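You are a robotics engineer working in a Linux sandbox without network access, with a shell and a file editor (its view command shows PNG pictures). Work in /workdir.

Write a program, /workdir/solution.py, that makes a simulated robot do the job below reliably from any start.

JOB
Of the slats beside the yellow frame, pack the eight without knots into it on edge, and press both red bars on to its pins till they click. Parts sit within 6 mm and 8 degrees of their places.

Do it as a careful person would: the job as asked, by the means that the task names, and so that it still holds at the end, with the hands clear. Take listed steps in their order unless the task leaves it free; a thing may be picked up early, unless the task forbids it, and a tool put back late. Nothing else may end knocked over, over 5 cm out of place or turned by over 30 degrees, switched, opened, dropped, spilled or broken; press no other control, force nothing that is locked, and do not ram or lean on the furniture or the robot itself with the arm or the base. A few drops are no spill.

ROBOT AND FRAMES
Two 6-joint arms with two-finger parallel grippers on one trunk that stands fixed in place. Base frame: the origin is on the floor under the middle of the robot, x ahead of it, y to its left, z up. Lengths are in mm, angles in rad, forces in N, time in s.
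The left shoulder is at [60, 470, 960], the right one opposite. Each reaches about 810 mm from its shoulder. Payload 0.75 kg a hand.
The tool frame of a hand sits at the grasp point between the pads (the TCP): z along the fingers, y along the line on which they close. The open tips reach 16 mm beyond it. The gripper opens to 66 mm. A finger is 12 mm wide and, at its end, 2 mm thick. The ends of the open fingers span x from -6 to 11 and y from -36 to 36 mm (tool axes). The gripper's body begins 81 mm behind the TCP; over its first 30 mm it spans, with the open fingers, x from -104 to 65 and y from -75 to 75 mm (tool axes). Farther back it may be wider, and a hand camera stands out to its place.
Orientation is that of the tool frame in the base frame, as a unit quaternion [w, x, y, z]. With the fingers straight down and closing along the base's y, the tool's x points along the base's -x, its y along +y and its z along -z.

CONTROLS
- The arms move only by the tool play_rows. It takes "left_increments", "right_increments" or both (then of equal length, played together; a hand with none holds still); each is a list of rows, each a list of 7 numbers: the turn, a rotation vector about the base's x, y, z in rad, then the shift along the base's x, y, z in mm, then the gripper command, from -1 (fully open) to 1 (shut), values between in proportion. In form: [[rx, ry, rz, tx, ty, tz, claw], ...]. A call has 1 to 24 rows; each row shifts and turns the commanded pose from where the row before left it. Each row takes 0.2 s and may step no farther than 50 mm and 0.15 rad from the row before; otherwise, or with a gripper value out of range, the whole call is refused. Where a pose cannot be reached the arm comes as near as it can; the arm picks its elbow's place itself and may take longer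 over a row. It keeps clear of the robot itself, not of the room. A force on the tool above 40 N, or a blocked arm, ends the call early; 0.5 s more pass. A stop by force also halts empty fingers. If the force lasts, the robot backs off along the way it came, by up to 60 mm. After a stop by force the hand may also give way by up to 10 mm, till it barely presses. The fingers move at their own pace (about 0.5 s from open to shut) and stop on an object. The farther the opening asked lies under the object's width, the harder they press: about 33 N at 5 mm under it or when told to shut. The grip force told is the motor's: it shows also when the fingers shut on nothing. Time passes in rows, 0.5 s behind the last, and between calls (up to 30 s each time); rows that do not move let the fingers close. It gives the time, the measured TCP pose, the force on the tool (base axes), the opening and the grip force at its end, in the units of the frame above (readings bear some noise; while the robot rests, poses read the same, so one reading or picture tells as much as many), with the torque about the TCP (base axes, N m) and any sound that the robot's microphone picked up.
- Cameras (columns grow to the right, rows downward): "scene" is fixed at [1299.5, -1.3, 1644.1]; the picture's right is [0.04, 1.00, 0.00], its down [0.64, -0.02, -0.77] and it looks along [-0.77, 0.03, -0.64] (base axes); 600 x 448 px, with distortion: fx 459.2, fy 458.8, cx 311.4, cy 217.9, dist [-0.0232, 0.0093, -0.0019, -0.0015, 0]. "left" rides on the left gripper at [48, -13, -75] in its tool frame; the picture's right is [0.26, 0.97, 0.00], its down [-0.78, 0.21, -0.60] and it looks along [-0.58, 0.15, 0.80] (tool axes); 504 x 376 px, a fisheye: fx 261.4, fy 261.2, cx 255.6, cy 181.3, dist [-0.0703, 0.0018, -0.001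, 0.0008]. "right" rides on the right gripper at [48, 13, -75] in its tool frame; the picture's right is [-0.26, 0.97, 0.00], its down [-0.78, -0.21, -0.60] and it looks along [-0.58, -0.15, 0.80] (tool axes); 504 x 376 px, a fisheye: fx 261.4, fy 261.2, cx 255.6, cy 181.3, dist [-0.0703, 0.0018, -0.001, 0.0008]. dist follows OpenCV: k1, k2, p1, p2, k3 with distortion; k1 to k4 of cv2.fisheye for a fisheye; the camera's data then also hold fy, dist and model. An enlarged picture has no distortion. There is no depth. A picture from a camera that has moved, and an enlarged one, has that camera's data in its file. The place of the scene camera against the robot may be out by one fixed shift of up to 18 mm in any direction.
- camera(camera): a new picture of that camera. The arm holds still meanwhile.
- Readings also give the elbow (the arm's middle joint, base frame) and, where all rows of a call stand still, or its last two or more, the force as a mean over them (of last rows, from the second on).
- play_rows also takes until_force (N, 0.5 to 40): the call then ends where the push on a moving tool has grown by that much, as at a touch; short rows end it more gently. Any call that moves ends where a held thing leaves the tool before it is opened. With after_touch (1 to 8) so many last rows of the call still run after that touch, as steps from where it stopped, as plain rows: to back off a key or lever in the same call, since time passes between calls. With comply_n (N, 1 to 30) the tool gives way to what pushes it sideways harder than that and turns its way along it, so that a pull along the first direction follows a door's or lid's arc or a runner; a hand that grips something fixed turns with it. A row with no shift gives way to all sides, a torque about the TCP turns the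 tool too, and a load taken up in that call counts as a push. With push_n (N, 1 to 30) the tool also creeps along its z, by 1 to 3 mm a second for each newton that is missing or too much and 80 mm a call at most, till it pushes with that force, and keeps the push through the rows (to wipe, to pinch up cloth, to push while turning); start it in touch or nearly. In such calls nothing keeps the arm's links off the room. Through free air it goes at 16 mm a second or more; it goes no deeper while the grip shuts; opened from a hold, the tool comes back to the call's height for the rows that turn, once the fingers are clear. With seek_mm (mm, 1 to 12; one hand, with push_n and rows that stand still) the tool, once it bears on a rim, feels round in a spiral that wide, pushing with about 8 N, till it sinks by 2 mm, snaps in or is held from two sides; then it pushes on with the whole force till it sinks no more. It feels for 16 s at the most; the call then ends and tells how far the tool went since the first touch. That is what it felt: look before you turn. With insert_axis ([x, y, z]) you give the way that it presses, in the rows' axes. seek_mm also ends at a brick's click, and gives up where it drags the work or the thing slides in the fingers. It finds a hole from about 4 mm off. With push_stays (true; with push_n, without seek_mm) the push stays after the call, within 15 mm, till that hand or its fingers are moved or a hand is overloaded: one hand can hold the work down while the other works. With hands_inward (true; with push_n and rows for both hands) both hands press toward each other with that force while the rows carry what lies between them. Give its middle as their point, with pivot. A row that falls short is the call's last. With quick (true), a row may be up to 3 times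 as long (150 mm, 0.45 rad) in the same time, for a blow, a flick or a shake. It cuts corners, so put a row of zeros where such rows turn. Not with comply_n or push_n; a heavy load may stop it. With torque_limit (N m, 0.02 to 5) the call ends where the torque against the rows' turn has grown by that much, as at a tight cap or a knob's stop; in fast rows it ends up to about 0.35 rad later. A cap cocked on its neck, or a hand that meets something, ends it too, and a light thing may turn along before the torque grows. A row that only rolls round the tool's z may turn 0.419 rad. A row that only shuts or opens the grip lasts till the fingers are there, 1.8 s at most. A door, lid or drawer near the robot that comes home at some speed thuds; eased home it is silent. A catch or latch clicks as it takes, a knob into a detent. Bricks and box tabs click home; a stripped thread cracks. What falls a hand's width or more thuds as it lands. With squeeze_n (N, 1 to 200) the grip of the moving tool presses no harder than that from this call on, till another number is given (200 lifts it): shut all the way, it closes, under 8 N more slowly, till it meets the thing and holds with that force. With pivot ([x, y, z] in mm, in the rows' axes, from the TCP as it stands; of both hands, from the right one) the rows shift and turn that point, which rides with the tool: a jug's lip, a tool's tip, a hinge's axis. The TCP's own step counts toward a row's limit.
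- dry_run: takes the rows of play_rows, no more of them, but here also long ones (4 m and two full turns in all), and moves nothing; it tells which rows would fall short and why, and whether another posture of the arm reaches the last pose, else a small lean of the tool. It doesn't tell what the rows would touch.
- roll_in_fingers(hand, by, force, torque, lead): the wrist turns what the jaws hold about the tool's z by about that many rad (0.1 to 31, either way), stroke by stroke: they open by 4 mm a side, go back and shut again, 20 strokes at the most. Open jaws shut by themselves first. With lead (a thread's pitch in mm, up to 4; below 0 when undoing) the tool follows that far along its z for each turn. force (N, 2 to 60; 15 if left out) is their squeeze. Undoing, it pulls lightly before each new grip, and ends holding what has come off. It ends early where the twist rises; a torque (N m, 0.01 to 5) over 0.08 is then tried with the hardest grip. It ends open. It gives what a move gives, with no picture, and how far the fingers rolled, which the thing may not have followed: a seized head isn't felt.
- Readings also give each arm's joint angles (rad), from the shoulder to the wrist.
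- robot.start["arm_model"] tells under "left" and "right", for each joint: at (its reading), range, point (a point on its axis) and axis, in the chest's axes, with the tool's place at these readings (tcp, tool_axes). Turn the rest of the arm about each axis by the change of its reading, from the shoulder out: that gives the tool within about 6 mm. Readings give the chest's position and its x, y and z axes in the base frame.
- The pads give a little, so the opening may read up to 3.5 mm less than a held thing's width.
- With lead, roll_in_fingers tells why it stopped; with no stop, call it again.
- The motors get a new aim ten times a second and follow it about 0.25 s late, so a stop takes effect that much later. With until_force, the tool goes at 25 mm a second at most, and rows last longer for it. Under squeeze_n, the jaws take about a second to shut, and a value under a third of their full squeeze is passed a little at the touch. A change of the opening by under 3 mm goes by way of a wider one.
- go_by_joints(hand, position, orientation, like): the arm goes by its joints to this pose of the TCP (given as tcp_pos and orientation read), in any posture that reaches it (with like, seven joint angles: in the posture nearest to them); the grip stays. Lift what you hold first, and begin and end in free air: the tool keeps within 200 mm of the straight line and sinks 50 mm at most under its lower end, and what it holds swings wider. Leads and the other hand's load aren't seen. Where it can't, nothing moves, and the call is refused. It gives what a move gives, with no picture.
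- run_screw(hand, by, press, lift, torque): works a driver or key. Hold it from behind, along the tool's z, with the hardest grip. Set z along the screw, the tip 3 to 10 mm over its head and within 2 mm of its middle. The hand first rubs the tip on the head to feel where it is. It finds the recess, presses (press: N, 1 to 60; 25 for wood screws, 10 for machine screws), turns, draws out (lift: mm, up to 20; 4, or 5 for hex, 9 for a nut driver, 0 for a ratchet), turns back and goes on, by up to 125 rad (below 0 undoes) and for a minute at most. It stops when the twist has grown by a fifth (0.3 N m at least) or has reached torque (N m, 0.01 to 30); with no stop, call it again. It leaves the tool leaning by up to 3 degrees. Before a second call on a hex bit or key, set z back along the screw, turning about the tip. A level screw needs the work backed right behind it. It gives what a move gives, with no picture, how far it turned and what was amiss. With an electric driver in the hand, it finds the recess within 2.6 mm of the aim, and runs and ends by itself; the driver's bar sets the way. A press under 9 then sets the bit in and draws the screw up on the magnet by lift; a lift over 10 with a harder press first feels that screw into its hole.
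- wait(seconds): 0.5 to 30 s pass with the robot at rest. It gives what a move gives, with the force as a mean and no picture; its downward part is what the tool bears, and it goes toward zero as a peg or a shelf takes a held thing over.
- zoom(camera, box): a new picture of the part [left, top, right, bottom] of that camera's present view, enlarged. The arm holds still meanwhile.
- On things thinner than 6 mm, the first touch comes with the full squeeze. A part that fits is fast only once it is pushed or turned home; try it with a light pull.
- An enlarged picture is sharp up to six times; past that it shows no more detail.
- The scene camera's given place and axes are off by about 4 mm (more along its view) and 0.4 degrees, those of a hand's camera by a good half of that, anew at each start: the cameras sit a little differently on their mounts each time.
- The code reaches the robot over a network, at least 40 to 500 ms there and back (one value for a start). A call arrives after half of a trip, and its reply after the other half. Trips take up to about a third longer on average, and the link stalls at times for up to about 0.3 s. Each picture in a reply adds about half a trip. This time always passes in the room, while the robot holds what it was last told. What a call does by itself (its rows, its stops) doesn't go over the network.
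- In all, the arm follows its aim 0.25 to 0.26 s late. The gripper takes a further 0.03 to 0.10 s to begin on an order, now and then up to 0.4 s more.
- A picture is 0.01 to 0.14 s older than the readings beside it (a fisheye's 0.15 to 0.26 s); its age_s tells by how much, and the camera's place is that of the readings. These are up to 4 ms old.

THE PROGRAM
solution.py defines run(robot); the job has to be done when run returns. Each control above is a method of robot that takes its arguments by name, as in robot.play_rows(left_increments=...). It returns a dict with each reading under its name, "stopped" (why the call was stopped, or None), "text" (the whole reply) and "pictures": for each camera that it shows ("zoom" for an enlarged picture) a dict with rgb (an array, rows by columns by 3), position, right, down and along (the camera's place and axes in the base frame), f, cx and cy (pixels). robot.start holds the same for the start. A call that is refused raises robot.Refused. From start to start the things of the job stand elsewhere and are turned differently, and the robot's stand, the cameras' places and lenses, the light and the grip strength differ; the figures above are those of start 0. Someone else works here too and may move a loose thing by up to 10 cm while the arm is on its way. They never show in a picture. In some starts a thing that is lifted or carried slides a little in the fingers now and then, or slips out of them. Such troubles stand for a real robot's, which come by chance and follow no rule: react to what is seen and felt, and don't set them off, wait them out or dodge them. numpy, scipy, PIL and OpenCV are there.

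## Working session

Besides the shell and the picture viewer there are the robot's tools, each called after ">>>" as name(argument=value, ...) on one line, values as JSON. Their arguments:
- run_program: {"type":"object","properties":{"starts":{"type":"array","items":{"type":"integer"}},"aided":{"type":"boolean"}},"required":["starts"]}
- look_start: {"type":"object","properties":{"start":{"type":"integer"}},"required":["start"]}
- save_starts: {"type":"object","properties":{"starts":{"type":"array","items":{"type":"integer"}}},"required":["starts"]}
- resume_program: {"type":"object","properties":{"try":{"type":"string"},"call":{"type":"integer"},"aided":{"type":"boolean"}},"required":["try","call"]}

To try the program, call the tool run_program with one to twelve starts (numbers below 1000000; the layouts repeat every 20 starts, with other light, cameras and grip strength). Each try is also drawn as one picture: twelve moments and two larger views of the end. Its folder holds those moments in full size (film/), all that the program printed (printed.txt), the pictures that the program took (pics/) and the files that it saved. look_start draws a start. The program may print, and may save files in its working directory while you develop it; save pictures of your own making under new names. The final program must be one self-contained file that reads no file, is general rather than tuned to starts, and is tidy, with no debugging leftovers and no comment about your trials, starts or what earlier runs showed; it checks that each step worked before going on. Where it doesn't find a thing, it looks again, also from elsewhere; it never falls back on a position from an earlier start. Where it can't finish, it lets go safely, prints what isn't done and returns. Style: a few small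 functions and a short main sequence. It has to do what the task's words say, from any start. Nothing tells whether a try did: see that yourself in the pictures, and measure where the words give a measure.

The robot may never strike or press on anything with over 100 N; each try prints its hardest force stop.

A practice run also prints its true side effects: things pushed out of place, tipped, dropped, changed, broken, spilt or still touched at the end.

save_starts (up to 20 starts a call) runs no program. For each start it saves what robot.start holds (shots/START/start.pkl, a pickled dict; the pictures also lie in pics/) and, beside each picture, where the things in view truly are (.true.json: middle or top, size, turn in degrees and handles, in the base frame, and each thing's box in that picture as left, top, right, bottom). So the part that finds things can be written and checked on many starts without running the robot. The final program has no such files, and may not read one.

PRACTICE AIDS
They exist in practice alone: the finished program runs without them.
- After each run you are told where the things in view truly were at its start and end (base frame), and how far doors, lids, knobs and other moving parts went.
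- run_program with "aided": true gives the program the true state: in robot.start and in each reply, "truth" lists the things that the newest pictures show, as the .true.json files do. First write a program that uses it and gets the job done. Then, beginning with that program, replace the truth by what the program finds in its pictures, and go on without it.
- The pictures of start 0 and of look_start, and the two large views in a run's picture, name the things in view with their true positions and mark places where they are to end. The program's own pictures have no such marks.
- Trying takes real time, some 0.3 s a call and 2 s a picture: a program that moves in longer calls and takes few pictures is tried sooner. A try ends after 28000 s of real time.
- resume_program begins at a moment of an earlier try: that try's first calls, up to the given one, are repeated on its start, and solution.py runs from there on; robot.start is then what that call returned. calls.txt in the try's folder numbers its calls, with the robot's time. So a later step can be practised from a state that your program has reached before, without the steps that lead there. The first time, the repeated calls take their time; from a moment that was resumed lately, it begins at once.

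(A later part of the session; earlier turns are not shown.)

```bash
cd /workdir; cat src/10_geom.py src/20_parts.py src/30_vision.py
```

```text
"""Packs the eight slats without knots into the yellow frame, on edge, and clips both red bars on to its pins.

One arm picks a part up and hands it to the other, which so gets it the right way round and places it. Before each fine
move the outlines of the parts are fitted to the pictures; that corrects both their poses and the arms' readings.
"""
import functools
import itertools

import cv2
import numpy as np
from numpy.linalg import inv, norm
from scipy.linalg import block_diag
from scipy.spatial.transform import Rotation


# ---------------------------------------------------------------- poses (4 x 4 matrices, mm and rad)

def rx(a):
    return np.array([[1, 0, 0], [0, np.cos(a), -np.sin(a)], [0, np.sin(a), np.cos(a)]])


def ry(a):
    return np.array([[np.cos(a), 0, np.sin(a)], [0, 1, 0], [-np.sin(a), 0, np.cos(a)]])


def rz(a):
    return np.array([[np.cos(a), -np.sin(a), 0], [np.sin(a), np.cos(a), 0], [0, 0, 1]])


def pose(position=(0, 0, 0), axes=np.eye(3)):
    T = np.zeros((*np.broadcast_shapes(np.shape(position)[:-1], np.shape(axes)[:-2]), 4, 4))
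    T[..., :3, :3], T[..., :3, 3], T[..., 3, 3] = axes, position, 1
    return T


def apply(T, points):
    return np.asarray(points) @ T[:3, :3].T + T[:3, 3]


def nudged(T, step):
    """T turned about its own origin by step[:3] and shifted by step[3:], both in the outer axes."""
    return pose(T[:3, 3] + step[3:], cv2.Rodrigues(np.array(step[:3], float))[0] @ T[:3, :3])


def shifted(T, shift):
    return pose(shift) @ T


def step_between(A, B):
    return np.r_[Rotation.from_matrix(B[:3, :3] @ A[:3, :3].T).as_rotvec(), B[:3, 3] - A[:3, 3]]


def spread(turn, shift):
    """A covariance for step_between() from standard deviations, one number or three for each half."""
    return np.diag(np.r_[np.broadcast_to(turn, 3), np.broadcast_to(shift, 3)] ** 2.0)


class Trouble(Exception):
    """A step did not work."""


# ---------------------------------------------------------------- the parts

def yellow(rgb):
    return np.clip(((rgb[..., :2].min(-1) - rgb[..., 2]) / (rgb.sum(-1) + 30) - 0.09) / 0.05, 0, 1)


def red(rgb):
    return np.clip(((rgb[..., 0] - rgb[..., 1:].max(-1)) / (rgb.sum(-1) + 30) - 0.14) / 0.08, 0, 1)


def wood(rgb):
    warm = (rgb[..., 0] - rgb[..., 2] + np.clip(rgb[..., 0] - 190, 0, 40)) / (rgb.sum(-1) + 30)
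    return np.clip(warm / 0.03, 0, 1) * np.clip((rgb[..., 0] - 60) / 30, 0, 1) * (1 - yellow(rgb)) * (1 - red(rgb))


class Solid:
    """A part made of boxes, with its colour, the radius of its edges and points along them, at least so many each."""

    def __init__(self, boxes, colour, radius=0, at_least=1):
        self.boxes, self.colour, self.radius = np.sort(np.array(boxes, float), axis=1), colour, radius
        self.size = np.ptp(self.boxes.reshape(-1, 3), axis=0)
        self.corners = np.array([c for box in self.boxes for c in itertools.product(*box.T)])
        rows = []
        for box, axis, u, v in itertools.product(self.boxes, range(3), (0, 1), (0, 1)):
            along, a, b = np.roll(np.eye(3), -axis, axis=0)
            count = max(at_least, int(np.ptp(box @ along) / 3.5))
            for t in (np.arange(count) + 0.5) / count:
                point = (box[0] + t * (box[1] - box[0])) * along + box[u] * a + box[v] * b
                rows.append([point, along, (2 * u - 1) * a + (2 * v - 1) * b])
        self.edges = np.array(rows).transpose(1, 0, 2)

    def hit(self, eye, points, until=np.inf):
        """Which rays from the eye through these points meet the solid (before until, 1 being the point)."""
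        t = (self.boxes[None] - eye) / (points - eye + 1e-9)[:, None, None]
        enter, leave = t.min(2).max(-1), t.max(2).min(-1)
        return ((enter < leave) & (leave > 0) & (enter < until)).any(1)

    def distance(self, points):
        """How near these points come to the solid; below zero where one is inside."""
        beyond = np.maximum(self.boxes[:, 0] - points[:, None], points[:, None] - self.boxes[:, 1])
        return (norm(np.maximum(beyond, 0), axis=-1) + np.minimum(beyond.max(-1), 0)).min()

    def outline(self, eye):
        """Points of the outline as seen from the eye, its direction there and its outward normal."""
        points, along, outward = self.edges
        normal = np.cross(points - eye, along)
        normal *= (np.sign((normal * outward).sum(1)) / (norm(normal, axis=1) + 1e-9))[:, None]
        keep = ~self.hit(eye, points + 1.2 * normal) & self.hit(eye, points - 0.3 * normal)
        return (points + self.radius * (normal - outward))[keep], along[keep], normal[keep]


def block(length, width, height, colour, radius=0):
    half = np.array([length, width, height]) / 2
    return Solid([[-half, half]], colour, radius, at_least=14)


# Slats and bars have their origin in the middle. The frame has it on the table, with x along the packed slats.
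SLAT, BAR = block(220, 50, 15, wood, radius=1), block(164, 24, 16, red)
BED, GAP, POST_TOP, PIN_TOP, PIN_X = 15, 124, 66, 80, 68
FRAME = Solid([box for s in (1, -1) for box in (
    [[s * 56.5, -78, 0], [s * 80, 78, BED]],
    [[-114, s * 38, 0], [114, s * 62, 5]],
    [[s * 114, -62, 0], [s * 117, 62, 29.5]],
    [[58.3, s * 62.2, BED], [77.7, s * 78, POST_TOP]],
    [[-58.3, s * 62.2, BED], [-77.7, s * 78, POST_TOP]])], yellow)
PINS = Solid([[[x - 4, y - 4, POST_TOP], [x + 4, y + 4, PIN_TOP]] for x in (-PIN_X, PIN_X) for y in (-70, 70)], None)
FOOTPRINT = Solid([[[-117, -62, -20], [117, 62, 40]], [[-80, -78, -20], [80, 78, 40]]], None)
ROBOT_BASE = Solid([[[0, -700, 700], [185, 700, 855]]], None)
FOREARM = Solid([[[-42, -42, -330], [42, 42, 42]]], None)


@functools.cache
def hand_shape(opening, fingers_only=False):
    """The room that a hand takes up, in its tool frame: body, camera, block, and the fingers as stepped wedges."""
    boxes = [] if fingers_only else [[[-35, -75, -112], [35, 75, -81]], [[-35, -45, -200], [35, 45, -112]],
                                     [[35, -36, -115], [68, 36, -72]], [[-104, -22, -140], [-35, 22, -98]]]
    for side, back in itertools.product((1, -1), np.arange(0, 90, 10)):
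        wide, inner, outer = min(7 + 0.36 * back, 32), 0.11 * back, min(3 + 0.3 * back, 25)
        boxes.append([[-wide, side * (opening / 2 + inner), 16 - back], [wide, side * (opening / 2 + outer), 6 - back]])
    return Solid(boxes, None)


def clearance(solid, T, other, place):
    """The distance between two solids at these poses."""
    between = inv(place) @ T
    return min(other.distance(apply(between, solid.edges[0][::3])),
               solid.distance(apply(inv(between), other.edges[0][::3])))


def overlaps(solid, T, others):
    """Whether a solid at this pose reaches well into one of the others, given as (solid, pose)."""
    core = apply(T, (solid.edges[0] - 7 * solid.edges[2])[::3] * [0.95, 1, 1])
    return any(other.distance(apply(inv(place), core)) < 0 for other, place in others)


def same_spot(A, B):
    return norm(A[:3, 3] - B[:3, 3]) < 12


def shapes(parts):
    return [(part.solid, part.place()) for part in parts]


class Part:
    """A solid with its pose and the doubt in it: in the room, or in the frame of what holds it."""

    def __init__(self, solid, T, doubt, holder=None):
        self.solid, self.pose, self.doubt, self.holder, self.knots = solid, T, doubt, holder, 0

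    def place(self, trial={}):
        T = nudged(self.pose, trial[self]) if self in trial else self.pose
        return self.holder.place(trial) @ T if self.holder else T

    def corners(self):
        return apply(self.place(), self.solid.corners)

    def correct(self, step):
        self.pose = nudged(self.pose, step)

    def drift(self):
        """The doubt that is added before each look: a part slides between the pads or on what bears it."""
        if self.holder and not isinstance(self.holder, Part):
            return spread([0.002, 0.04, 0.002], [2, 0.1, 2])
        return spread([0.0005, 0.0005, 0.02], [2, 2, 0.1])

# ---------------------------------------------------------------- pictures

CONTRAST = np.array([[0.15, 0.15, 0.15], [0.6, 0, -0.6], [0.35, -0.7, 0.35]]).T


def white_balance(picture):
    """Gains that take a strong colour cast out. The dark parts of a picture are mostly the robot, which is grey."""
    rgb = picture["rgb"][picture["rgb"].max(-1) > 15].astype(float)
    dark = rgb[rgb.sum(1) < np.percentile(rgb.sum(1), 25)]
    cast = np.log(dark.mean(0) / dark.mean())
    return np.exp(np.clip(cast, -0.04, 0.08) - cast)


class View:
    """A picture with its camera's data."""

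    def __init__(self, picture, gains=1):
        self.data, self.rgb = picture, np.minimum(picture["rgb"] * gains, 255).astype(np.float32)
        axes = np.array([picture["right"], picture["down"], picture["along"]], float).T
        self.pose = pose(picture["position"], Rotation.from_matrix(axes).as_matrix())

    def pixels(self, points):
        """Where points, given in the camera's frame, show."""
        d, k = self.data, self.data.get("dist")
        if d.get("model") == "fisheye":
            r = norm(points[..., :2], axis=-1, keepdims=True) + 1e-9
            t = np.arctan2(r, points[..., 2:])
            xy = points[..., :2] / r * t * np.polyval([*k[::-1], 1], t * t)
        else:
            xy = points[..., :2] / np.maximum(points[..., 2:], 1)
            if k is not None:
                q = np.minimum((xy * xy).sum(-1, keepdims=True), 2)
                xy = xy * (1 + k[0] * q + k[1] * q * q + 2 * (xy @ [k[3], k[2]])[..., None]) + q * [k[3], k[2]]
        return xy * [d["f"], d.get("fy", d["f"])] + [d["cx"], d["cy"]]

    def project(self, points):
        return self.pixels(apply(inv(self.pose), points))

    def colours(self, uv):
        uv = uv.astype(np.float32)
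        return cv2.remap(self.rgb, uv[..., 0], uv[..., 1], cv2.INTER_LINEAR)

    def shows(self, uv, margin=0):
        return ((uv > margin) & (uv < np.array(self.rgb.shape[1::-1]) - 1 - margin)).all(-1)

    def off_centre(self, points):
        uv = self.project(points)
        return np.where(self.shows(uv), norm(uv / self.rgb.shape[1::-1] - 0.5, axis=-1), np.inf)


def in_sight(eye, points, hidden_by, until=1):
    """Which points none of these solids, given as (solid, pose), hides from the eye."""
    free = np.ones(len(points), bool)
    for solid, place in hidden_by:
        free &= ~solid.hit(apply(inv(place), eye), apply(inv(place), points), until)
    return free


def match_outline(view, solid, T, reach, hidden_by):
    """Looks for the outline of a solid, expected at T in the camera's frame, up to reach pixels to both sides.

    Gives the outline's points that are in sight, the picture's normals there and the edge found for each (or nan).
    """
    eye = inv(T)[:3, 3]
    points, along, normal = solid.outline(eye)
    uv = view.pixels(apply(T, points))
    keep = view.shows(uv, 4)
    keep &= in_sight(eye, points + 2 * normal, hidden_by) & in_sight(eye, points - 2 * normal, hidden_by)
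    points, along, normal, uv = points[keep], along[keep], normal[keep], uv[keep]
    if not len(points):
        return points, uv, uv
    tangent = view.pixels(apply(T, points + along)) - uv
    tangent /= norm(tangent, axis=1, keepdims=True) + 1e-9
    across = tangent[:, ::-1] * [1, -1]
    across *= np.sign(((view.pixels(apply(T, points + normal)) - uv) * across).sum(1, keepdims=True))
    steps = np.arange(-reach - 3, reach + 3.1, 0.5)
    line = uv[:, None] + steps[:, None] * across[:, None]
    rgb = sum(view.colours(line + s * tangent[:, None]) for s in (-1.5, 0, 1.5)) / 3
    slope = norm((rgb[:, 8:-4] - rgb[:, 4:-8]) @ CONTRAST, axis=-1)
    inside, outside = solid.colour(rgb[:, :-12]), solid.colour(rgb[:, 12:])
    peak = (slope >= np.roll(slope, 1, 1)) & (slope >= np.roll(slope, -1, 1))
    valid = (rgb[:, 12:].max(-1) > 8) & peak
    backed = ~in_sight(eye, points - 1.5 * normal, [one for one in hidden_by if one[0].colour is solid.colour], np.inf)
    strength = np.minimum(slope, np.where(backed, 8, 40)[:, None]) * (1 - 0.6 * np.abs(outside - backed[:, None]))
    score = valid * strength * inside * np.exp(-0.5 * (steps[6:-6] / reach) ** 2)
    row, best = np.arange(len(uv)), score[:, 1:-1].argmax(1) + 1
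    a, b, c = (slope[row, best + i] for i in (-1, 0, 1))
    offset = steps[6:-6][best] + 0.25 * np.clip((c - a) / (2 * b - a - c + 1e-6), -1, 1)
    offset[score[row, best] < 2] = np.nan
    clear = view.colours(uv[None] - 2 * across[None])[0].max(-1) > 60
    keep = clear | np.isfinite(offset)
    return points[keep], across[keep], (uv + offset[:, None] * across)[keep]


def fit(sights, expected, covariance, reach):
    """Finds the unknowns x that lay the outlines of solids on the edges in pictures.

    A sight is (view, solid, place, hidden_by): place(x) is the solid's pose in the camera's frame, hidden_by lists
    (solid, pose in the first one's frame). Gives x, its covariance and, for each sight, the outline's points in
    sight and which of them lie on an edge.
    """
    x, prior = expected, inv(covariance)
    probes = np.diag(np.sqrt(np.diag(covariance))) * 0.01
    for reach in np.geomspace(reach, 2.5, int(3 + 2.5 * np.log(reach / 2.5))):
        rows, found = [], []
        for view, solid, place, hidden_by in sights:
            points, across, edge = match_outline(view, solid, place(x), reach, hidden_by)
            errors = [((edge - view.pixels(apply(place(x + p), points))) * across).sum(1) for p in (0, *probes)]
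            rows.append(np.c_[errors[0], (errors[0] - errors[1:]).T / np.diag(probes)])
            found.append((points, np.abs(errors[0]) < 1.3))
        rows = np.vstack(rows)
        rows = rows[np.isfinite(rows[:, 0])]
        error, jacobian, dx = rows[:, 0], rows[:, 1:], 0 * x
        for _ in range(6):
            weight = 1 / (1 + ((error - jacobian @ dx) / (reach / 5)) ** 2) / (1 + reach / 2) ** 2
            information = jacobian.T @ (jacobian * weight[:, None]) + prior
            dx = np.linalg.solve(information, jacobian.T @ (weight * error) - prior @ (x - expected))
        x = x + dx
    return x, inv(information), found


def at_ends(solid, found):
    """Which points of the outline at a solid's two ends lie on edges."""
    return np.concatenate([on_edge[np.abs(points[:, 0]) > solid.size[0] / 2 - 1.5] for points, on_edge in found])


def borne_out(solid, found, strictly):
    """Whether enough of a solid's outline lies on edges; strictly, also in each picture and at its ends."""
    on_edge = np.concatenate([some for _, some in found])
    groups = [on_edge, at_ends(solid, found), *(some for _, some in found)]
    enough = [group.sum() > 0.45 * len(group) - 6 for group in groups]
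    return len(on_edge) > 40 and all(enough) if strictly else enough[0]


def locate(views, solid, T, covariance, reach, hidden_by):
    """The pose of a solid near T, and the share of its outline that was found in the picture that shows it worst.

    The first picture is the scene camera's. A second is from a hand, whose pose may be a little off.
    """
    def sight(index, view):
        def place(x):
            return inv(nudged(view.pose, x[6 * index:][:6]) if index else view.pose) @ nudged(T, x[:6])
        return view, solid, place, [(other, inv(T) @ where) for other, where in hidden_by]

    covariance = block_diag(covariance, *[spread(0.005, 2.5)] * (len(views) - 1))
    x, _, found = fit([sight(*one) for one in enumerate(views)], np.zeros(len(covariance)), covariance, reach)
    share = min((on_edge.sum() + 3) / (len(on_edge) + 3) for _, on_edge in found)
    return nudged(T, x[:6]), share * min(1, len(found[-1][1]) / (0.35 * solid.size[0]))


def locate_twice(views, solid, T, *how):
    """Locates a block by its whole outline and, as its sides may be dark, by its upper face. Gives poses and shares."""
    face, axis = solid.boxes[0].copy(), np.abs(T[2, :3]).argmax()
    face[:, axis] = np.sign(T[2, axis]) * face[1, axis] * np.array([0.98, 1])
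    return zip(*(locate(views, shape, T, *how) for shape in (solid, Solid([face], solid.colour))))


# ---------------------------------------------------------------- top views

def top_view(views, origin, shape, cell):
    """The level plane through origin, x down the rows and y along them, each cell from the view that centres it."""
    grid = origin + cell * np.dstack([*np.indices(shape), np.zeros(shape)])
    off = np.array([view.off_centre(grid) for view in views])
    images = [view.colours(view.project(grid)) for view in views]
    return np.choose(off.argmin(0)[..., None], images) * np.isfinite(off.min(0))[..., None]


def rectangles(image, colour, length, width):
    """Yields (score, row, column, angle) for places where a rectangle of this colour and size (cells) has edges."""
    height, across = image.shape[:2]
    side = int(np.hypot(height, across))
    layers = np.dstack([cv2.GaussianBlur(image, (0, 0), 0.7) @ CONTRAST, colour(image)]).astype(np.float32)
    best, angles = np.zeros((height, across), np.float32), np.zeros((height, across))
    for angle in np.arange(-90, 90, 1.5):
        turn = cv2.getRotationMatrix2D((across / 2, height / 2), -angle, 1)
        turn[:, 2] += (side - across) / 2, (side - height) / 2
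        turned = cv2.warpAffine(layers, turn, (side, side))
        along, over = (np.minimum(sum(np.abs(cv2.Sobel(turned[..., i], -1, *d, scale=0.25)) for i in range(3)), 25)
                       for d in ((1, 0), (0, 1)))
        sides, ends = cv2.blur(along, (2, length)), cv2.blur(over, (width, 2))
        edges = np.abs(np.roll(sides, width // 2, 1) * np.roll(sides, -(width // 2), 1)) ** 0.5 \
            + np.abs(np.roll(ends, length // 2, 0) * np.roll(ends, -(length // 2), 0)) ** 0.5
        inner = (width - 6, length - 6)
        score = (edges - 3 * cv2.blur(along, inner)) * np.clip(cv2.blur(turned[..., 3], inner) * 2.5 - 1.5, 0, 1)
        score = cv2.warpAffine(score, turn, (across, height), flags=cv2.WARP_INVERSE_MAP | cv2.INTER_LINEAR)
        angles[score > best] = np.radians(angle)
        best = np.maximum(best, score)
    while best.max() > 5:
        row, column = np.unravel_index(best.argmax(), best.shape)
        angle = angles[row, column]
        yield best[row, column], row, column, angle
        box = cv2.boxPoints(((float(column), float(row)), (1.6 * width, 1.6 * length), -np.degrees(angle)))
        cv2.fillConvexPoly(best, box.astype(np.int32), 0)


def guesses(views, corner, shape, solid, roll=0):
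    """Yields (score, pose) for where the solid seems to rest, rolled by this angle, on the plane through corner."""
    length, width, height = np.abs(rx(roll)) @ solid.size
    image = top_view(views, corner + [0, 0, height], shape, 2)
    for score, row, column, angle in rectangles(image, solid.colour, int(length / 2), int(width / 2)):
        yield score, pose(corner + [2 * row, 2 * column, height / 2], rz(angle) @ rx(roll))


def guesses_near(view, solid, spot, height, roll, count):
    """The best guesses for the pose of a part that rests, so rolled, this high above the table near the spot."""
    found = guesses([view], spot + [-190, -190, height], (200, 190), solid, roll)
    return list(itertools.islice(found, count))


def lying_guesses(views, solid, spot):
    """Yields poses in which a part may lie near the spot: flat, leaning or on edge, on the table or higher up."""
    for view, height, roll in itertools.product(views, (0, BED, POST_TOP), (0, np.pi / 2)):
        tilts = [0] if roll or height > BED else [0, 0.4, -0.4, 0.8, -0.8]
        for score, T in guesses_near(view, solid, spot, height, roll, 4):
            for tilt in tilts if score > 12 else ():
                rise = (np.abs(rx(tilt)) @ solid.size - solid.size)[2] / 2
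                yield shifted(T, [0, 0, rise]) @ pose(axes=rx(tilt))


def propped_guesses(views, solid, spot):
    """Yields poses with one end on the table and the other propped up, along a line that both pictures show."""
    eyes = np.array([view.pose[:3, 3] for view in views])
    for roll in 0, np.pi / 2:
        for pair in itertools.product(*(guesses_near(view, solid, spot, 20, roll, 8) for view in views)):
            normals = np.array([np.cross(T[:3, 3] - eye, T[:3, 0]) for (_, T), eye in zip(pair, eyes)])
            foot, slope = (np.linalg.pinv([*normals, [0, 0, 1]]) @ np.c_[[*(normals * eyes).sum(1), 0], [0, 0, 1]]).T
            pitch = np.arctan2(1, norm(slope[:2]))
            axes = rz(np.arctan2(slope[1], slope[0])) @ ry(-pitch) @ rx(roll)
            middle = foot + slope * (spot[2] + np.abs(axes[2]) @ solid.size / 2)
            if 0.1 < pitch < 1 and norm(middle - spot) < 200:
                yield from (pose(middle + along * axes[:, 0], axes) for along in (-12, 0, 12))


def stray_fits(views, solid, start, hidden_by):
    """Yields (evidence, share, pose) for fits from this start. A fair one is fitted again with its roll left free."""
    doubt = spread([0.06, 0.06, 0.05], [5, 5, 6])
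    poses, shares = locate_twice(views, solid, start, doubt, 10, hidden_by)
    yield from ((np.mean(shares), share, T) for T, share in zip(poses, shares))
    if shares[0] > 0.45:
        roll = np.pad(0.3 * start[:3, 0], (0, 3))
        T, share = locate(views, solid, poses[0], doubt + np.outer(roll, roll), 10, hidden_by)
        yield share - 0.13, share, T


def find_strays(views, solid, starts, table, hidden_by):
    """Yields (merit, part) for what both pictures show near these poses; tilt and height count against a part."""
    for start in starts:
        for evidence, share, T in stray_fits(views, solid, start, hidden_by):
            if evidence > 0.7 + (T[2, 3] - table) / 1000 and apply(T, solid.corners)[:, 2].min() > table - 5:
                tilt = np.arccos(min(1, np.abs(T[2, :3]).max()))
                yield share - 0.2 * tilt, Part(solid, T, spread([0.1, 0.1, 0.02], 3))


def look_alike(view, one, other):
    """Whether two parts of a kind cover the same place in a picture."""
    ends, others = (view.project(apply(part.pose, [[-80, 0, 0], [80, 0, 0]])) for part in (one, other))
    apart = min(norm(ends - others, axis=1).max(), norm(ends - others[::-1], axis=1).max())
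    return one.solid is other.solid and apart < 0.1 * norm(ends[1] - ends[0])


def knottiness(view, T, hidden_by):
    """How much darker than the wood all round it the darkest spot on a slat's upper face is."""
    grid = apply(T, np.dstack([*np.meshgrid(np.arange(-107, 108), np.arange(-22, 23)), np.full((45, 215), 7.5)]))
    green = cv2.blur(view.colours(view.project(grid))[..., 1], (5, 5))
    free = in_sight(view.pose[:3, 3], grid.reshape(-1, 3), hidden_by).reshape(green.shape)
    inner = cv2.erode(np.pad(free[1:-1, 1:-1], 1).astype(np.uint8), np.ones((1, 7))) > 0
    around = np.where(inner, 255, green)
    for _ in range(45):
        around = np.maximum(green, cv2.erode(around, np.ones((3, 3))))
    return ((around - green) / (around + 1)).max()


def find_frame(view, table, inside):
    """The frame's rough pose in a whole picture of the scene camera: where its outline has yellow inside only."""
    origin, cell = np.array([150, -500, table + 10]), 4
    mask = yellow(top_view([view], origin, (150, 250), cell))
    row, column = np.unravel_index(cv2.blur(mask, (45, 55), borderType=cv2.BORDER_CONSTANT).argmax(), mask.shape)
    centre = origin + [cell * row, cell * column, -10]
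    shifts = np.array(list(itertools.product(range(-100, 101, 4), range(-60, 61, 4), [0])))[:, None]
    options = []
    for angle in np.radians(np.arange(-90, 90, 4)):
        T = pose(centre, rz(angle))
        eye = apply(inv(T), view.pose[:3, 3])
        points, _, normal = FRAME.outline(eye)
        some = np.flatnonzero(in_sight(eye, points - 3 * normal, inside))[::3]
        inner, outer = (yellow(view.colours(view.project(apply(T, (points + beside * normal)[some]) + shifts)))
                        for beside in (-3, 4))
        score = (inner - outer).mean(1)
        options.append((score.max(), angle, *shifts[score.argmax(), 0]))
    _, angle, *shift = max(options)
    return pose(centre + shift, rz(angle))
```

```bash
cd /workdir; cat src/40_arm.py src/50_bench.py
```

```text
# ---------------------------------------------------------------- an arm

DOWN = np.diag([-1.0, 1, -1])
LIMITS = np.array([[-2.9, -1.75, 0.48, -2.4, 0.2, -3.02], [2.9, 1.2, 2.9, 2.4, 2.17, 3.02]])
SLACK = np.array([0.0015, 0.004, 0.005, 0.005, 0.006, 0.005])
HAND_CORNERS = hand_shape(66).corners


class Arm:
    """An arm with six joints. It knows how far its joints trail their aims and how wrong their readings are.

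    Its errors are six offsets of the joints, six of the shoulder's pose and six of the camera's pose on the hand.
    """

    def __init__(self, robot, hand):
        self.robot, self.hand, self.side = robot, hand, 1 if hand == "left" else -1
        model = robot.start["arm_model"][hand]
        shoulder, elbow, wrist = np.array(model["point"])[[1, 3, 5]]
        self.shoulder = pose(shoulder + robot.start["chest position"])
        self.links = norm([elbow - shoulder, wrist - elbow, model["tcp"] - wrist], axis=1)
        self.bend = np.arccos((elbow - shoulder)[2] / self.links[0]) * np.sign((elbow - shoulder)[0]) - model["at"][1]
        self.clicked = False
        self.read(robot.start)
        self.mount = inv(self.shoulder @ self.forward(self.q)) @ View(robot.start["pictures"][hand]).pose
        self.errors = np.zeros(18)
        self.doubt = block_diag(spread(0.025, 0.025), spread(0.007, 12), spread(0.005, 2.5))
        self.calibration = self.errors, self.doubt
        self.lags = np.array([[3.5, 19, 14.6, 4, 3.9, 2.7], [-3.5, 3.2, 0.4, -3, -2.9, -6.3]]) / 1000
        self.aim, self.rising, self.opening, self.load = None, np.zeros(6, bool), 66, None

    def forward(self, q):
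        """The tool's pose in the shoulder's frame."""
        waist, forearm = rz(-self.side * q[0]), ry(q[1] + q[2])
        axes = waist @ forearm @ rz(-self.side * q[3]) @ ry(q[4]) @ rz(-self.side * q[5])
        wrist = waist @ (self.links[0] * ry(q[1] + self.bend)[:, 2] + self.links[1] * forearm[:, 2])
        return pose(wrist + self.links[2] * axes[:, 2], axes)

    def inverse(self, T):
        """The joints for poses in the shoulder's frame; out of reach, the arm is all but stretched toward them."""
        upper, lower, tool = self.links
        x, y, z = np.moveaxis(T[..., :3, 3] - tool * T[..., :3, 2], -1, 0)
        elbow = np.arccos(np.clip((x * x + y * y + z * z - upper ** 2 - lower ** 2) / (2 * upper * lower), -1, 0.97))
        waist = np.arctan2(y, x)
        lift = np.arctan2(np.hypot(x, y), z) - np.arctan2(lower * np.sin(elbow), upper + lower * np.cos(elbow))
        forearm = Rotation.from_euler("ZY", np.stack([waist, lift + elbow], -1).reshape(-1, 2)).as_matrix()
        wrist = forearm.reshape(*x.shape, 3, 3).swapaxes(-1, -2) @ T[..., :3, :3]
        twist, roll = np.arctan2(wrist[..., 1, 2], wrist[..., 0, 2]), np.arctan2(wrist[..., 2, 1], -wrist[..., 2, 0])
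        return np.stack([-self.side * waist, lift - self.bend, elbow + self.bend, -self.side * twist,
                         np.arccos(np.clip(wrist[..., 2, 2], -1, 1)), -self.side * roll], -1)

    def read(self, reply):
        """Takes in a reply and gives its reason for a stop. The tool's position refines the coarse joint angles."""
        q = np.delete(reply[self.hand + "_joint angles"], 2)
        tip = self.forward(q)[:3, 3]
        levers = np.array([self.forward(q + step)[:3, 3] - tip for step in 1e-4 * np.eye(6)]).T / 1e-4
        self.q = q + np.linalg.pinv(levers) @ (reply[self.hand + "_tcp_pos"] - self.shoulder[:3, 3] - tip)
        self.width = reply[self.hand + "_grip_width"]
        self.clicked |= any(line.startswith("heard") and ("snap" in line or "click" in line)
                            for line in reply.get("text", "").splitlines())
        return reply.get("stopped")

    def place(self, trial={}):
        """Where the tool truly is."""
        errors = self.errors + trial.get(self, 0)
        return nudged(self.shoulder, errors[6:12]) @ self.forward(self.q + errors[:6])

    def camera(self, trial={}):
        return self.place(trial) @ nudged(self.mount, (self.errors + trial.get(self, 0))[12:])

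    def shapes(self, own_view):
        """What of the arm can hide things from a camera, as (solid, pose); from its own camera, only the fingers."""
        forearm = pose(apply(self.place(), [0, 0, -self.links[2]]), rz(-self.side * self.q[0]) @ ry(self.q[1:3].sum()))
        return [(hand_shape(round(self.width), own_view), self.place()), (FOREARM, forearm)]

    def correct(self, step):
        self.errors = self.errors + step

    def drift(self):
        return block_diag(spread(0.002, 0.003), spread(0, 0.7), spread(0, 0))

    def joints_for(self, T):
        return self.inverse(inv(nudged(self.shoulder, self.errors[6:12])) @ np.asarray(T)) - self.errors[:6]

    def strain(self, T):
        """How awkward poses are for the arm: about 0 when they are easy, 1 at a limit, and far more beyond it."""
        q = self.joints_for(T)
        margin = np.minimum(q - LIMITS[0], LIMITS[1] - q)
        return (np.exp(-np.maximum(margin, 0) / [0.2, 0.2, 0.2, 0.2, 0.2, 0.05]) + 100 * (margin < 0)).sum(-1)

    def play(self, rows, **options):
        """Plays rows of turn and shift, and gives the reason why they were stopped, if they were."""
        for first in range(0, len(rows), 24):
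            some = [[*map(float, row), 1 - self.opening / 33] for row in rows[first:first + 24]]
            stopped = self.read(self.robot.play_rows(**{self.hand + "_increments": some}, **options))
            if stopped:
                self.aim = None
                return stopped

    def check(self, stopped):
        if self.load and (self.width < 6 or "left the tool" in (stopped or "")):
            self.unload()
            raise Trouble(f"a part slipped out of the {self.hand} hand")
        if stopped:
            raise Trouble(f"the {self.hand} arm was stopped: {stopped}")

    def take_aim(self):
        """Sends the arm to where it is, so that its commanded pose is known."""
        q, T = self.q, self.shoulder @ self.forward(self.q)
        turn = np.roll(Rotation.from_matrix(T[:3, :3]).as_quat(), 1)
        self.check(self.read(self.robot.go_by_joints(hand=self.hand, position=T[:3, 3].tolist(),
                                                     orientation=turn.tolist(), like=np.insert(q, 2, 0).tolist())))
        self.aim = q

    def follow(self, path):
        """Goes through these joint angles, aiming beyond them by what each joint trails."""
        if self.aim is None:
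            self.take_aim()
        rows, at = [], self.q
        for q in path:
            moves = np.abs(q - at) > 0.0005
            self.rising, at = np.where(moves, q > at, self.rising), np.where(moves, q, at)
            lag = np.where(self.rising, self.lags[1], self.lags[0])
            lag[1] += np.sin(q[1] + self.bend) * (0.0047 if self.rising[1] else 0.0247)
            aim = np.where(moves, q - lag, self.aim)
            step = step_between(self.forward(self.aim), self.forward(aim))
            parts = int(max(norm(step[:3]) / 0.145, norm(step[3:]) / 48)) + 1
            rows += [step / parts] * parts
            self.aim = aim
        self.check(self.play(rows + [np.zeros(6)]))

    def line(self, A, B, pace):
        """The joints along the straight way from pose A to pose B, at about pace mm a row."""
        step = step_between(A, B)
        length = norm(step * [200, 200, 200, 1, 1, 1])
        return self.joints_for([nudged(A, share * step) for share in eased(length / pace)])

    def move(self, T, pace=8):
        if self.strain(T) > 100:
            raise Trouble(f"the {self.hand} arm does not reach")
        self.follow(self.line(self.place(), T, pace))

    def learn(self, goal, start):
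        """Adjusts the lags of the joints that have made a longer move through free air."""
        far = np.abs(goal - start) > 0.015
        self.lags[self.rising.astype(int), range(6)] += 0.3 * far * np.clip(self.q - goal, -0.006, 0.006)

    def settle(self, T, slack=1.0, pace=8):
        """Moves to a pose, and corrects the joints that have stuck short of it."""
        start, goal, beyond = self.q, self.joints_for(T), 0
        self.move(T, pace)
        self.learn(goal, start)
        for _ in range(4):
            miss = goal - self.q
            wrong = np.abs(miss) > slack * SLACK
            if not wrong.any():
                break
            beyond = wrong * ((miss > 0) == self.rising) * (beyond + 0.7 * miss)
            self.follow([np.where(wrong, goal + beyond, self.q)])

    def raised(self, T, level):
        """T, lifted if need be so that neither the hand nor its load is below this level."""
        corners = [HAND_CORNERS] + ([apply(self.load.pose, self.load.solid.corners)] if self.load else [])
        return shifted(T, [0, 0, max(0, level - apply(T, np.vstack(corners))[:, 2].min())])

    def travel(self, T, level):
        """Goes straight up to the level, across without sinking below it, and straight down to T.

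        On the way across, the joints of the wrist turn evenly and the others keep the load on a straight line.
        """
        if self.strain(T) > 100:
            raise Trouble(f"the {self.hand} arm does not reach")
        A, B = self.raised(self.place(), level), self.raised(T, level)
        start, goal = self.joints_for([A, B])
        middle, across = self.load.pose[:3, 3] if self.load else np.zeros(3), []
        for share in eased(max(norm((goal - start)[:3]) / 0.055, norm((goal - start)[3:]) / 0.09)):
            q, spot = start + share * (goal - start), apply(A + share * (B - A), middle)
            for _ in range(12):
                P = nudged(self.shoulder, self.errors[6:12]) @ self.forward(q + self.errors[:6])
                q[:3] += 0.7 * (self.joints_for(self.raised(shifted(P, spot - apply(P, middle)), level)) - q)[:3]
            across.append(q)
        self.follow([*self.line(self.place(), A, 20), *across, *self.line(B, T, 20)])
        self.learn(self.joints_for(T), start)

    def press(self, force, shift=(0, 0, 0), **options):
        """Presses straight down with this force, while it shifts by so much."""
        self.play([np.r_[0, 0, 0, shift] / 8] * 8, push_n=force, insert_axis=[0, 0, -1], **options)
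        self.aim = None

    def withdraw(self):
        """Lifts a load straight up or draws the empty hand back, wherever it is aimed."""
        way = [0, 0, 1] if self.load else -self.place()[:3, 2]
        self.play([np.r_[0, 0, 0, way] * 8] * 7)
        self.aim = None

    def unload(self):
        """Notes that the hand is empty. What it held is taken to be where it was last."""
        if self.load and self.load.holder is self:
            self.load.pose, self.load.holder = self.load.place(), None
        self.load = None

    def open(self, opening):
        self.unload()
        self.opening = opening
        self.play([np.zeros(6)])

    def shut(self, width):
        self.opening = 0
        self.play([np.zeros(6)] * 2)
        if not width - 5 < self.width < width + 2:
            raise Trouble(f"the {self.hand} hand shut to {self.width:.0f} mm, not {width:.0f}")

    def take(self, part, grip):
        """Shuts the fingers on a part; grip is the tool's pose in the part's frame."""
        self.shut(span(part.solid, grip))
        self.load, self.taken_at, part.holder, part.pose = part, self.place(), self, inv(grip)
        part.doubt = spread([0.01, 0.03, 0.01], [2, 0.5, 2])


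def eased(count):
    """Shares from 0 to 1 for a move of about so many rows that starts and ends gently."""
    t = np.linspace(0, 1, int(count) + 2 + (count > 1))[1:]
    return t * t * (3 - 2 * t)


# ---------------------------------------------------------------- what is where

KNOTTY = 0.2


class Look:
    """Pictures of some parts, from some hands and enlarged from the scene camera, and the unknowns that they show."""

    def __init__(self, bench, arms, parts):
        self.bench, self.parts = bench, parts
        self.eyes = [(bench.picture(arm.hand), arm) for arm in arms]
        self.eyes.append((bench.zoom(np.vstack([part.corners() for part in parts])), None))
        things = list(dict.fromkeys([*parts, *arms, *(part.holder for part in parts if part.holder)]))
        stops = np.cumsum([len(thing.doubt) for thing in things])
        self.unknowns = {thing: slice(stop - len(thing.doubt), stop) for thing, stop in zip(things, stops)}

    def sight(self, part, view, arm):
        def place(x):
            trial = {thing: x[index] for thing, index in self.unknowns.items()}
            return inv(arm.camera(trial) if arm else view.pose) @ part.place(trial)

        others = shapes({*self.bench.built, *self.parts} - {part})
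        others += [shape for one in self.bench.arms for shape in one.shapes(own_view=one is arm)]
        return view, part.solid, place, [(solid, inv(part.place()) @ T) for solid, T in others]

    def attempt(self, reach, slide=0, widen=1):
        """Fits the unknowns, with the first part slid along itself by so much, or with all drift widened.

        Gives a merit, the corrections and their covariance. The merit is 0 unless the parts are borne out; else it
        tells how well the first one's ends match.
        """
        first, count = self.parts[0], len(self.eyes)
        doubt = block_diag(*(thing.doubt + widen ** 2 * thing.drift() for thing in self.unknowns))
        sights = [self.sight(part, *eye) for part in self.parts for eye in self.eyes]
        expected = np.pad(slide * first.pose[:3, 0], (3, len(doubt) - 6))
        x, covariance, found = fit(sights, expected, doubt, reach * widen)
        holds = all(borne_out(part.solid, found[i * count:][:count], i == 0) for i, part in enumerate(self.parts))
        ends = at_ends(first.solid, found[:count])
        return holds * ((ends.sum() + 3) / (len(ends) + 3) - abs(slide) / 140), x, covariance


class Bench:
    """The arms and the parts, all in the frame of the scene camera's data."""

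    def __init__(self, robot):
        self.robot, self.arms = robot, [Arm(robot, "left"), Arm(robot, "right")]
        self.scene = View(robot.start["pictures"]["scene"])
        self.gains = {camera: white_balance(picture) for camera, picture in robot.start["pictures"].items()}
        self.table, self.row, self.placer, self.helper = 800, None, None, None
        self.frame, self.pack, self.current, self.surveyed = None, None, None, False
        self.loose, self.packed, self.clipped, self.rejects = [], [], [], []

    @property
    def level(self):
        """The height above which things are carried."""
        return 15 + max([self.table + PIN_TOP] + [part.corners()[:, 2].max() for part in self.loose])

    @property
    def built(self):
        """The frame and what is in and on it."""
        return [part for part in (self.frame, self.pack, *self.clipped) if part]

    @property
    def face(self):
        """The y, in the frame, of the pack's face. The pack grows from the far side toward the placer."""
        return self.placer.side * (15 * len(self.packed) - GAP / 2)

    def is_raised(self, part):
        return part.pose[2, 3] > self.table + 12

    def to_do(self):
        """The kind of part that goes into the frame next, and how many of it are still needed."""
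        return (SLAT, 8 - len(self.packed)) if len(self.packed) < 8 else (BAR, 2 - len(self.clipped))

    def usable(self):
        solid, count = self.to_do()
        return [part for part in self.loose if part.solid is solid and part.knots < KNOTTY][:count]

    def set_packed(self, slats):
        """Notes which slats stand in the frame; together they are one solid."""
        boxes = [apply(slat.pose, SLAT.boxes[0]) for slat in slats]
        self.packed = slats
        self.pack = Part(Solid(boxes, wood, SLAT.radius), np.eye(4), spread(0.001, 0.3), self.frame) if slats else None

    def miss(self, part, place):
        """How far a part's corners are at most from this place in the frame, along each of the frame's axes."""
        return np.abs(apply(inv(self.frame.pose), part.corners()) - apply(place, part.solid.corners)).max(0)

    def picture(self, camera):
        return View(self.robot.camera(camera=camera)["pictures"][camera], self.gains[camera])

    def zoom(self, points):
        uv, size = self.scene.project(points), self.scene.rgb.shape[1::-1]
        box = np.clip([uv.min(0) - 8, uv.max(0) + 8], 0, size).astype(int)
        return View(self.robot.zoom(camera="scene", box=box.ravel().tolist())["pictures"]["zoom"], self.gains["scene"])

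    def park(self, arm):
        """Takes a hand aside. One that holds something stays near where it took it, but not over the frame."""
        def cost(T):
            nearness = 200 - norm((T @ arm.load.pose - self.frame.pose)[:2, 3])
            return arm.strain(T) + 0.002 * norm(T - arm.taken_at) + 0.02 * max(0, nearness)

        spot = pose([240, arm.side * 400, self.table + 230], DOWN)
        if arm.load:
            spots = [arm.raised(shifted(arm.taken_at, [0, y, 0]), self.level) for y in range(-300, 301, 20)]
            spot = min(spots, key=cost)
        arm.travel(spot, self.level)

    def find_frame(self):
        """Finds the frame anew, and with it the height of the table."""
        inside = [(part.solid, part.pose) for part in self.built[1:]]
        rough = find_frame(self.picture("scene"), self.table, inside)
        view = self.zoom(apply(rough, 1.2 * FRAME.corners))
        doubt = spread([0.005, 0.005, 0.1], [20, 20, 1 if self.frame else 20])
        T, share = locate([view], FRAME, rough, doubt, 14, [(solid, rough @ place) for solid, place in inside])
        if share < 0.45:
            raise Trouble("the frame is not found")
        self.frame = self.frame or Part(FRAME, T, None)
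        self.frame.pose, self.frame.doubt, self.table = T, spread(0.003, 1), T[2, 3]

    def knots(self, view, solid, T):
        """How knotty a part is. A slat that had knots at first keeps them, though they may be covered now."""
        if solid is not SLAT or T[2, 3] > self.table + 18:
            return 0
        seen = knottiness(view, T, [*shapes(self.built + self.loose), (PINS, self.frame.pose)])
        return max([seen] + [one.knots for one in self.rejects if same_spot(one.pose, T)])

    def take_stock(self, views, strays, flat):
        """Lists the loose parts: the best of these strays, and those of the guesses for flat ones that hold true."""
        def view_of(T):
            return min(views, key=lambda view: view.off_centre(T[:3, 3]))

        self.loose = []
        for _, part in sorted(strays, key=lambda stray: -stray[0]):
            if not (overlaps(part.solid, part.pose, shapes(self.built + self.loose))
                    or any(look_alike(self.scene, part, other) for other in self.loose)):
                part.knots = self.knots(view_of(part.pose), part.solid, part.pose)
                self.loose.append(part)
        for solid, guess in flat:
            known, view = shapes(self.built + self.loose), view_of(guess)
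            poses, shares = locate_twice([view], solid, guess, spread([0.002, 0.002, 0.05], [5, 5, 1]), 6, known)
            part = Part(solid, poses[np.argmax(shares)], spread([0.003, 0.003, 0.01], [1, 1, 2]))
            part.knots = self.knots(view, solid, part.pose)
            if np.mean(shares) > (0.4 if part.knots > KNOTTY else 0.72):
                if not overlaps(solid, part.pose, [*known, (FOOTPRINT, self.frame.pose)]):
                    self.loose.append(part)

    def search(self, solid, y):
        """Gives (merit, part) for what a hand's camera and the scene camera both show near y, however it lies."""
        arm, spot = max(self.arms, key=lambda arm: arm.side * y), np.array([self.row, y, self.table])
        posts = [pose(spot, rx(-arm.side * tilt)) @ pose([-130, 0, 260], DOWN) for tilt in (0, 0.15, 0.3, 0.45, 0.6)]
        arm.opening = 66
        arm.travel(next((T for T in posts if arm.strain(T) < 1), posts[-1]), self.level + 40)
        views = [self.zoom(spot + list(itertools.product((-170, 200), (-170, 170), (0, 90)))), self.picture(arm.hand)]
        views[1].pose, hidden_by = arm.camera(), [*shapes(self.built), (hand_shape(66, True), arm.place())]
        self.park(arm)
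        starts = [*lying_guesses(views, solid, spot), *propped_guesses(views, solid, spot)]
        starts += [self.current.place()] if self.current else []
        return find_strays(views, solid, starts, self.table, hidden_by)

    def find_loose(self, in_doubt, aside):
        """Finds the slats and bars.

        In doubt, and while some are missing, it searches outward from a spot so far aside of where the last one was.
        """
        centre = self.frame.pose[:3, 3] * [1, 0, 1]
        views = [self.zoom(centre + [[x, y + dy, 15] for x in (-260, 180) for dy in (-150, 150)])
                 for y in range(-650, 651, 260)]
        flat = [(solid, T) for solid in (SLAT, BAR)
                for _, T in guesses(views, centre + [-300, -800, 0], (280, 800), solid)]
        self.row = self.row or np.median([T[0, 3] for _, T in flat[:8]] + [centre[0]])
        flat = [(solid, T) for solid, T in flat if -120 < T[0, 3] - self.row < 220]
        unmoved = [part for part in self.loose + self.rejects if not (part is self.current or self.is_raised(part))]
        strays, lost, (solid, count) = [], self.current.place()[1, 3] if self.current else 0, self.to_do()
        self.take_stock(views, strays, flat)
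        for y in lost + aside + np.array(sorted(range(-1300, 1301, 130), key=abs)):
            missing = len(self.usable()) < count and not any(map(self.is_raised, self.usable()))
            if abs(y) < 700 and (in_doubt or missing):
                strays += [(merit, next((one for one in unmoved if same_spot(one.pose, part.pose)), part))
                           for merit, part in self.search(solid, y)]
                self.take_stock(views, strays, flat)
                in_doubt = False
        if not self.current:
            self.rejects = [part for part in self.loose if part.knots > KNOTTY]

    def survey(self, failures):
        """Takes the hands aside and finds the parts. The more failures in a row, the less is taken on trust."""
        for arm in sorted(self.arms, key=lambda arm: bool(arm.load)):
            if failures > 2:
                arm.errors, arm.doubt = arm.calibration
            self.park(arm)
        self.find_frame()
        if not self.placer:
            for arm in self.arms:
                self.calibrate(arm)
            self.helper, self.placer = sorted(self.arms, key=lambda arm: arm.side * self.frame.pose[1, 3])
        if not any(arm.load for arm in self.arms):
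            self.find_loose(in_doubt=failures > 1, aside=(45, -45, 0)[failures % 3] if failures > 2 else 0)
            self.surveyed = True

    def look(self, arms, parts, reach=16):
        """Corrects the parts' poses and the arms' errors from new pictures, which have to bear the parts out."""
        look = Look(self, arms, parts)
        best = look.attempt(reach)
        if best[0] < 0.82:
            best = max(best, look.attempt(reach, slide=7), look.attempt(reach, slide=-7), key=lambda one: one[0])
        merit, x, covariance = best if best[0] else look.attempt(reach, widen=2.5)
        if not merit:
            raise Trouble("a part is not where it was expected")
        for thing, index in look.unknowns.items():
            thing.correct(x[index])
            thing.doubt = covariance[index, index]

    def calibrate(self, arm):
        """Looks at the frame with the hand turned in different ways, which shows the arm's errors."""
        middle = self.frame.pose[:3, 3]
        way = middle - arm.shoulder[:3, 3]
        toward = rz(np.arctan2(way[1], way[0]))
        for short, lean, roll, reach in (170, 0.1, 0, 50), (130, 0.5, 1.3, 25), (60, 0.6, 2.5, 25):
            axes = toward @ ry(-lean) @ rz(-arm.side * roll) @ DOWN
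            spots = [pose(middle + toward @ [-short - more, 0, 125], axes) for more in range(0, 300, 20)]
            arm.travel(next((T for T in spots if arm.strain(T) < 1), spots[-1]), self.level)
            self.look([arm], [self.frame], reach)
        arm.calibration = arm.errors, arm.doubt
        self.park(arm)
```

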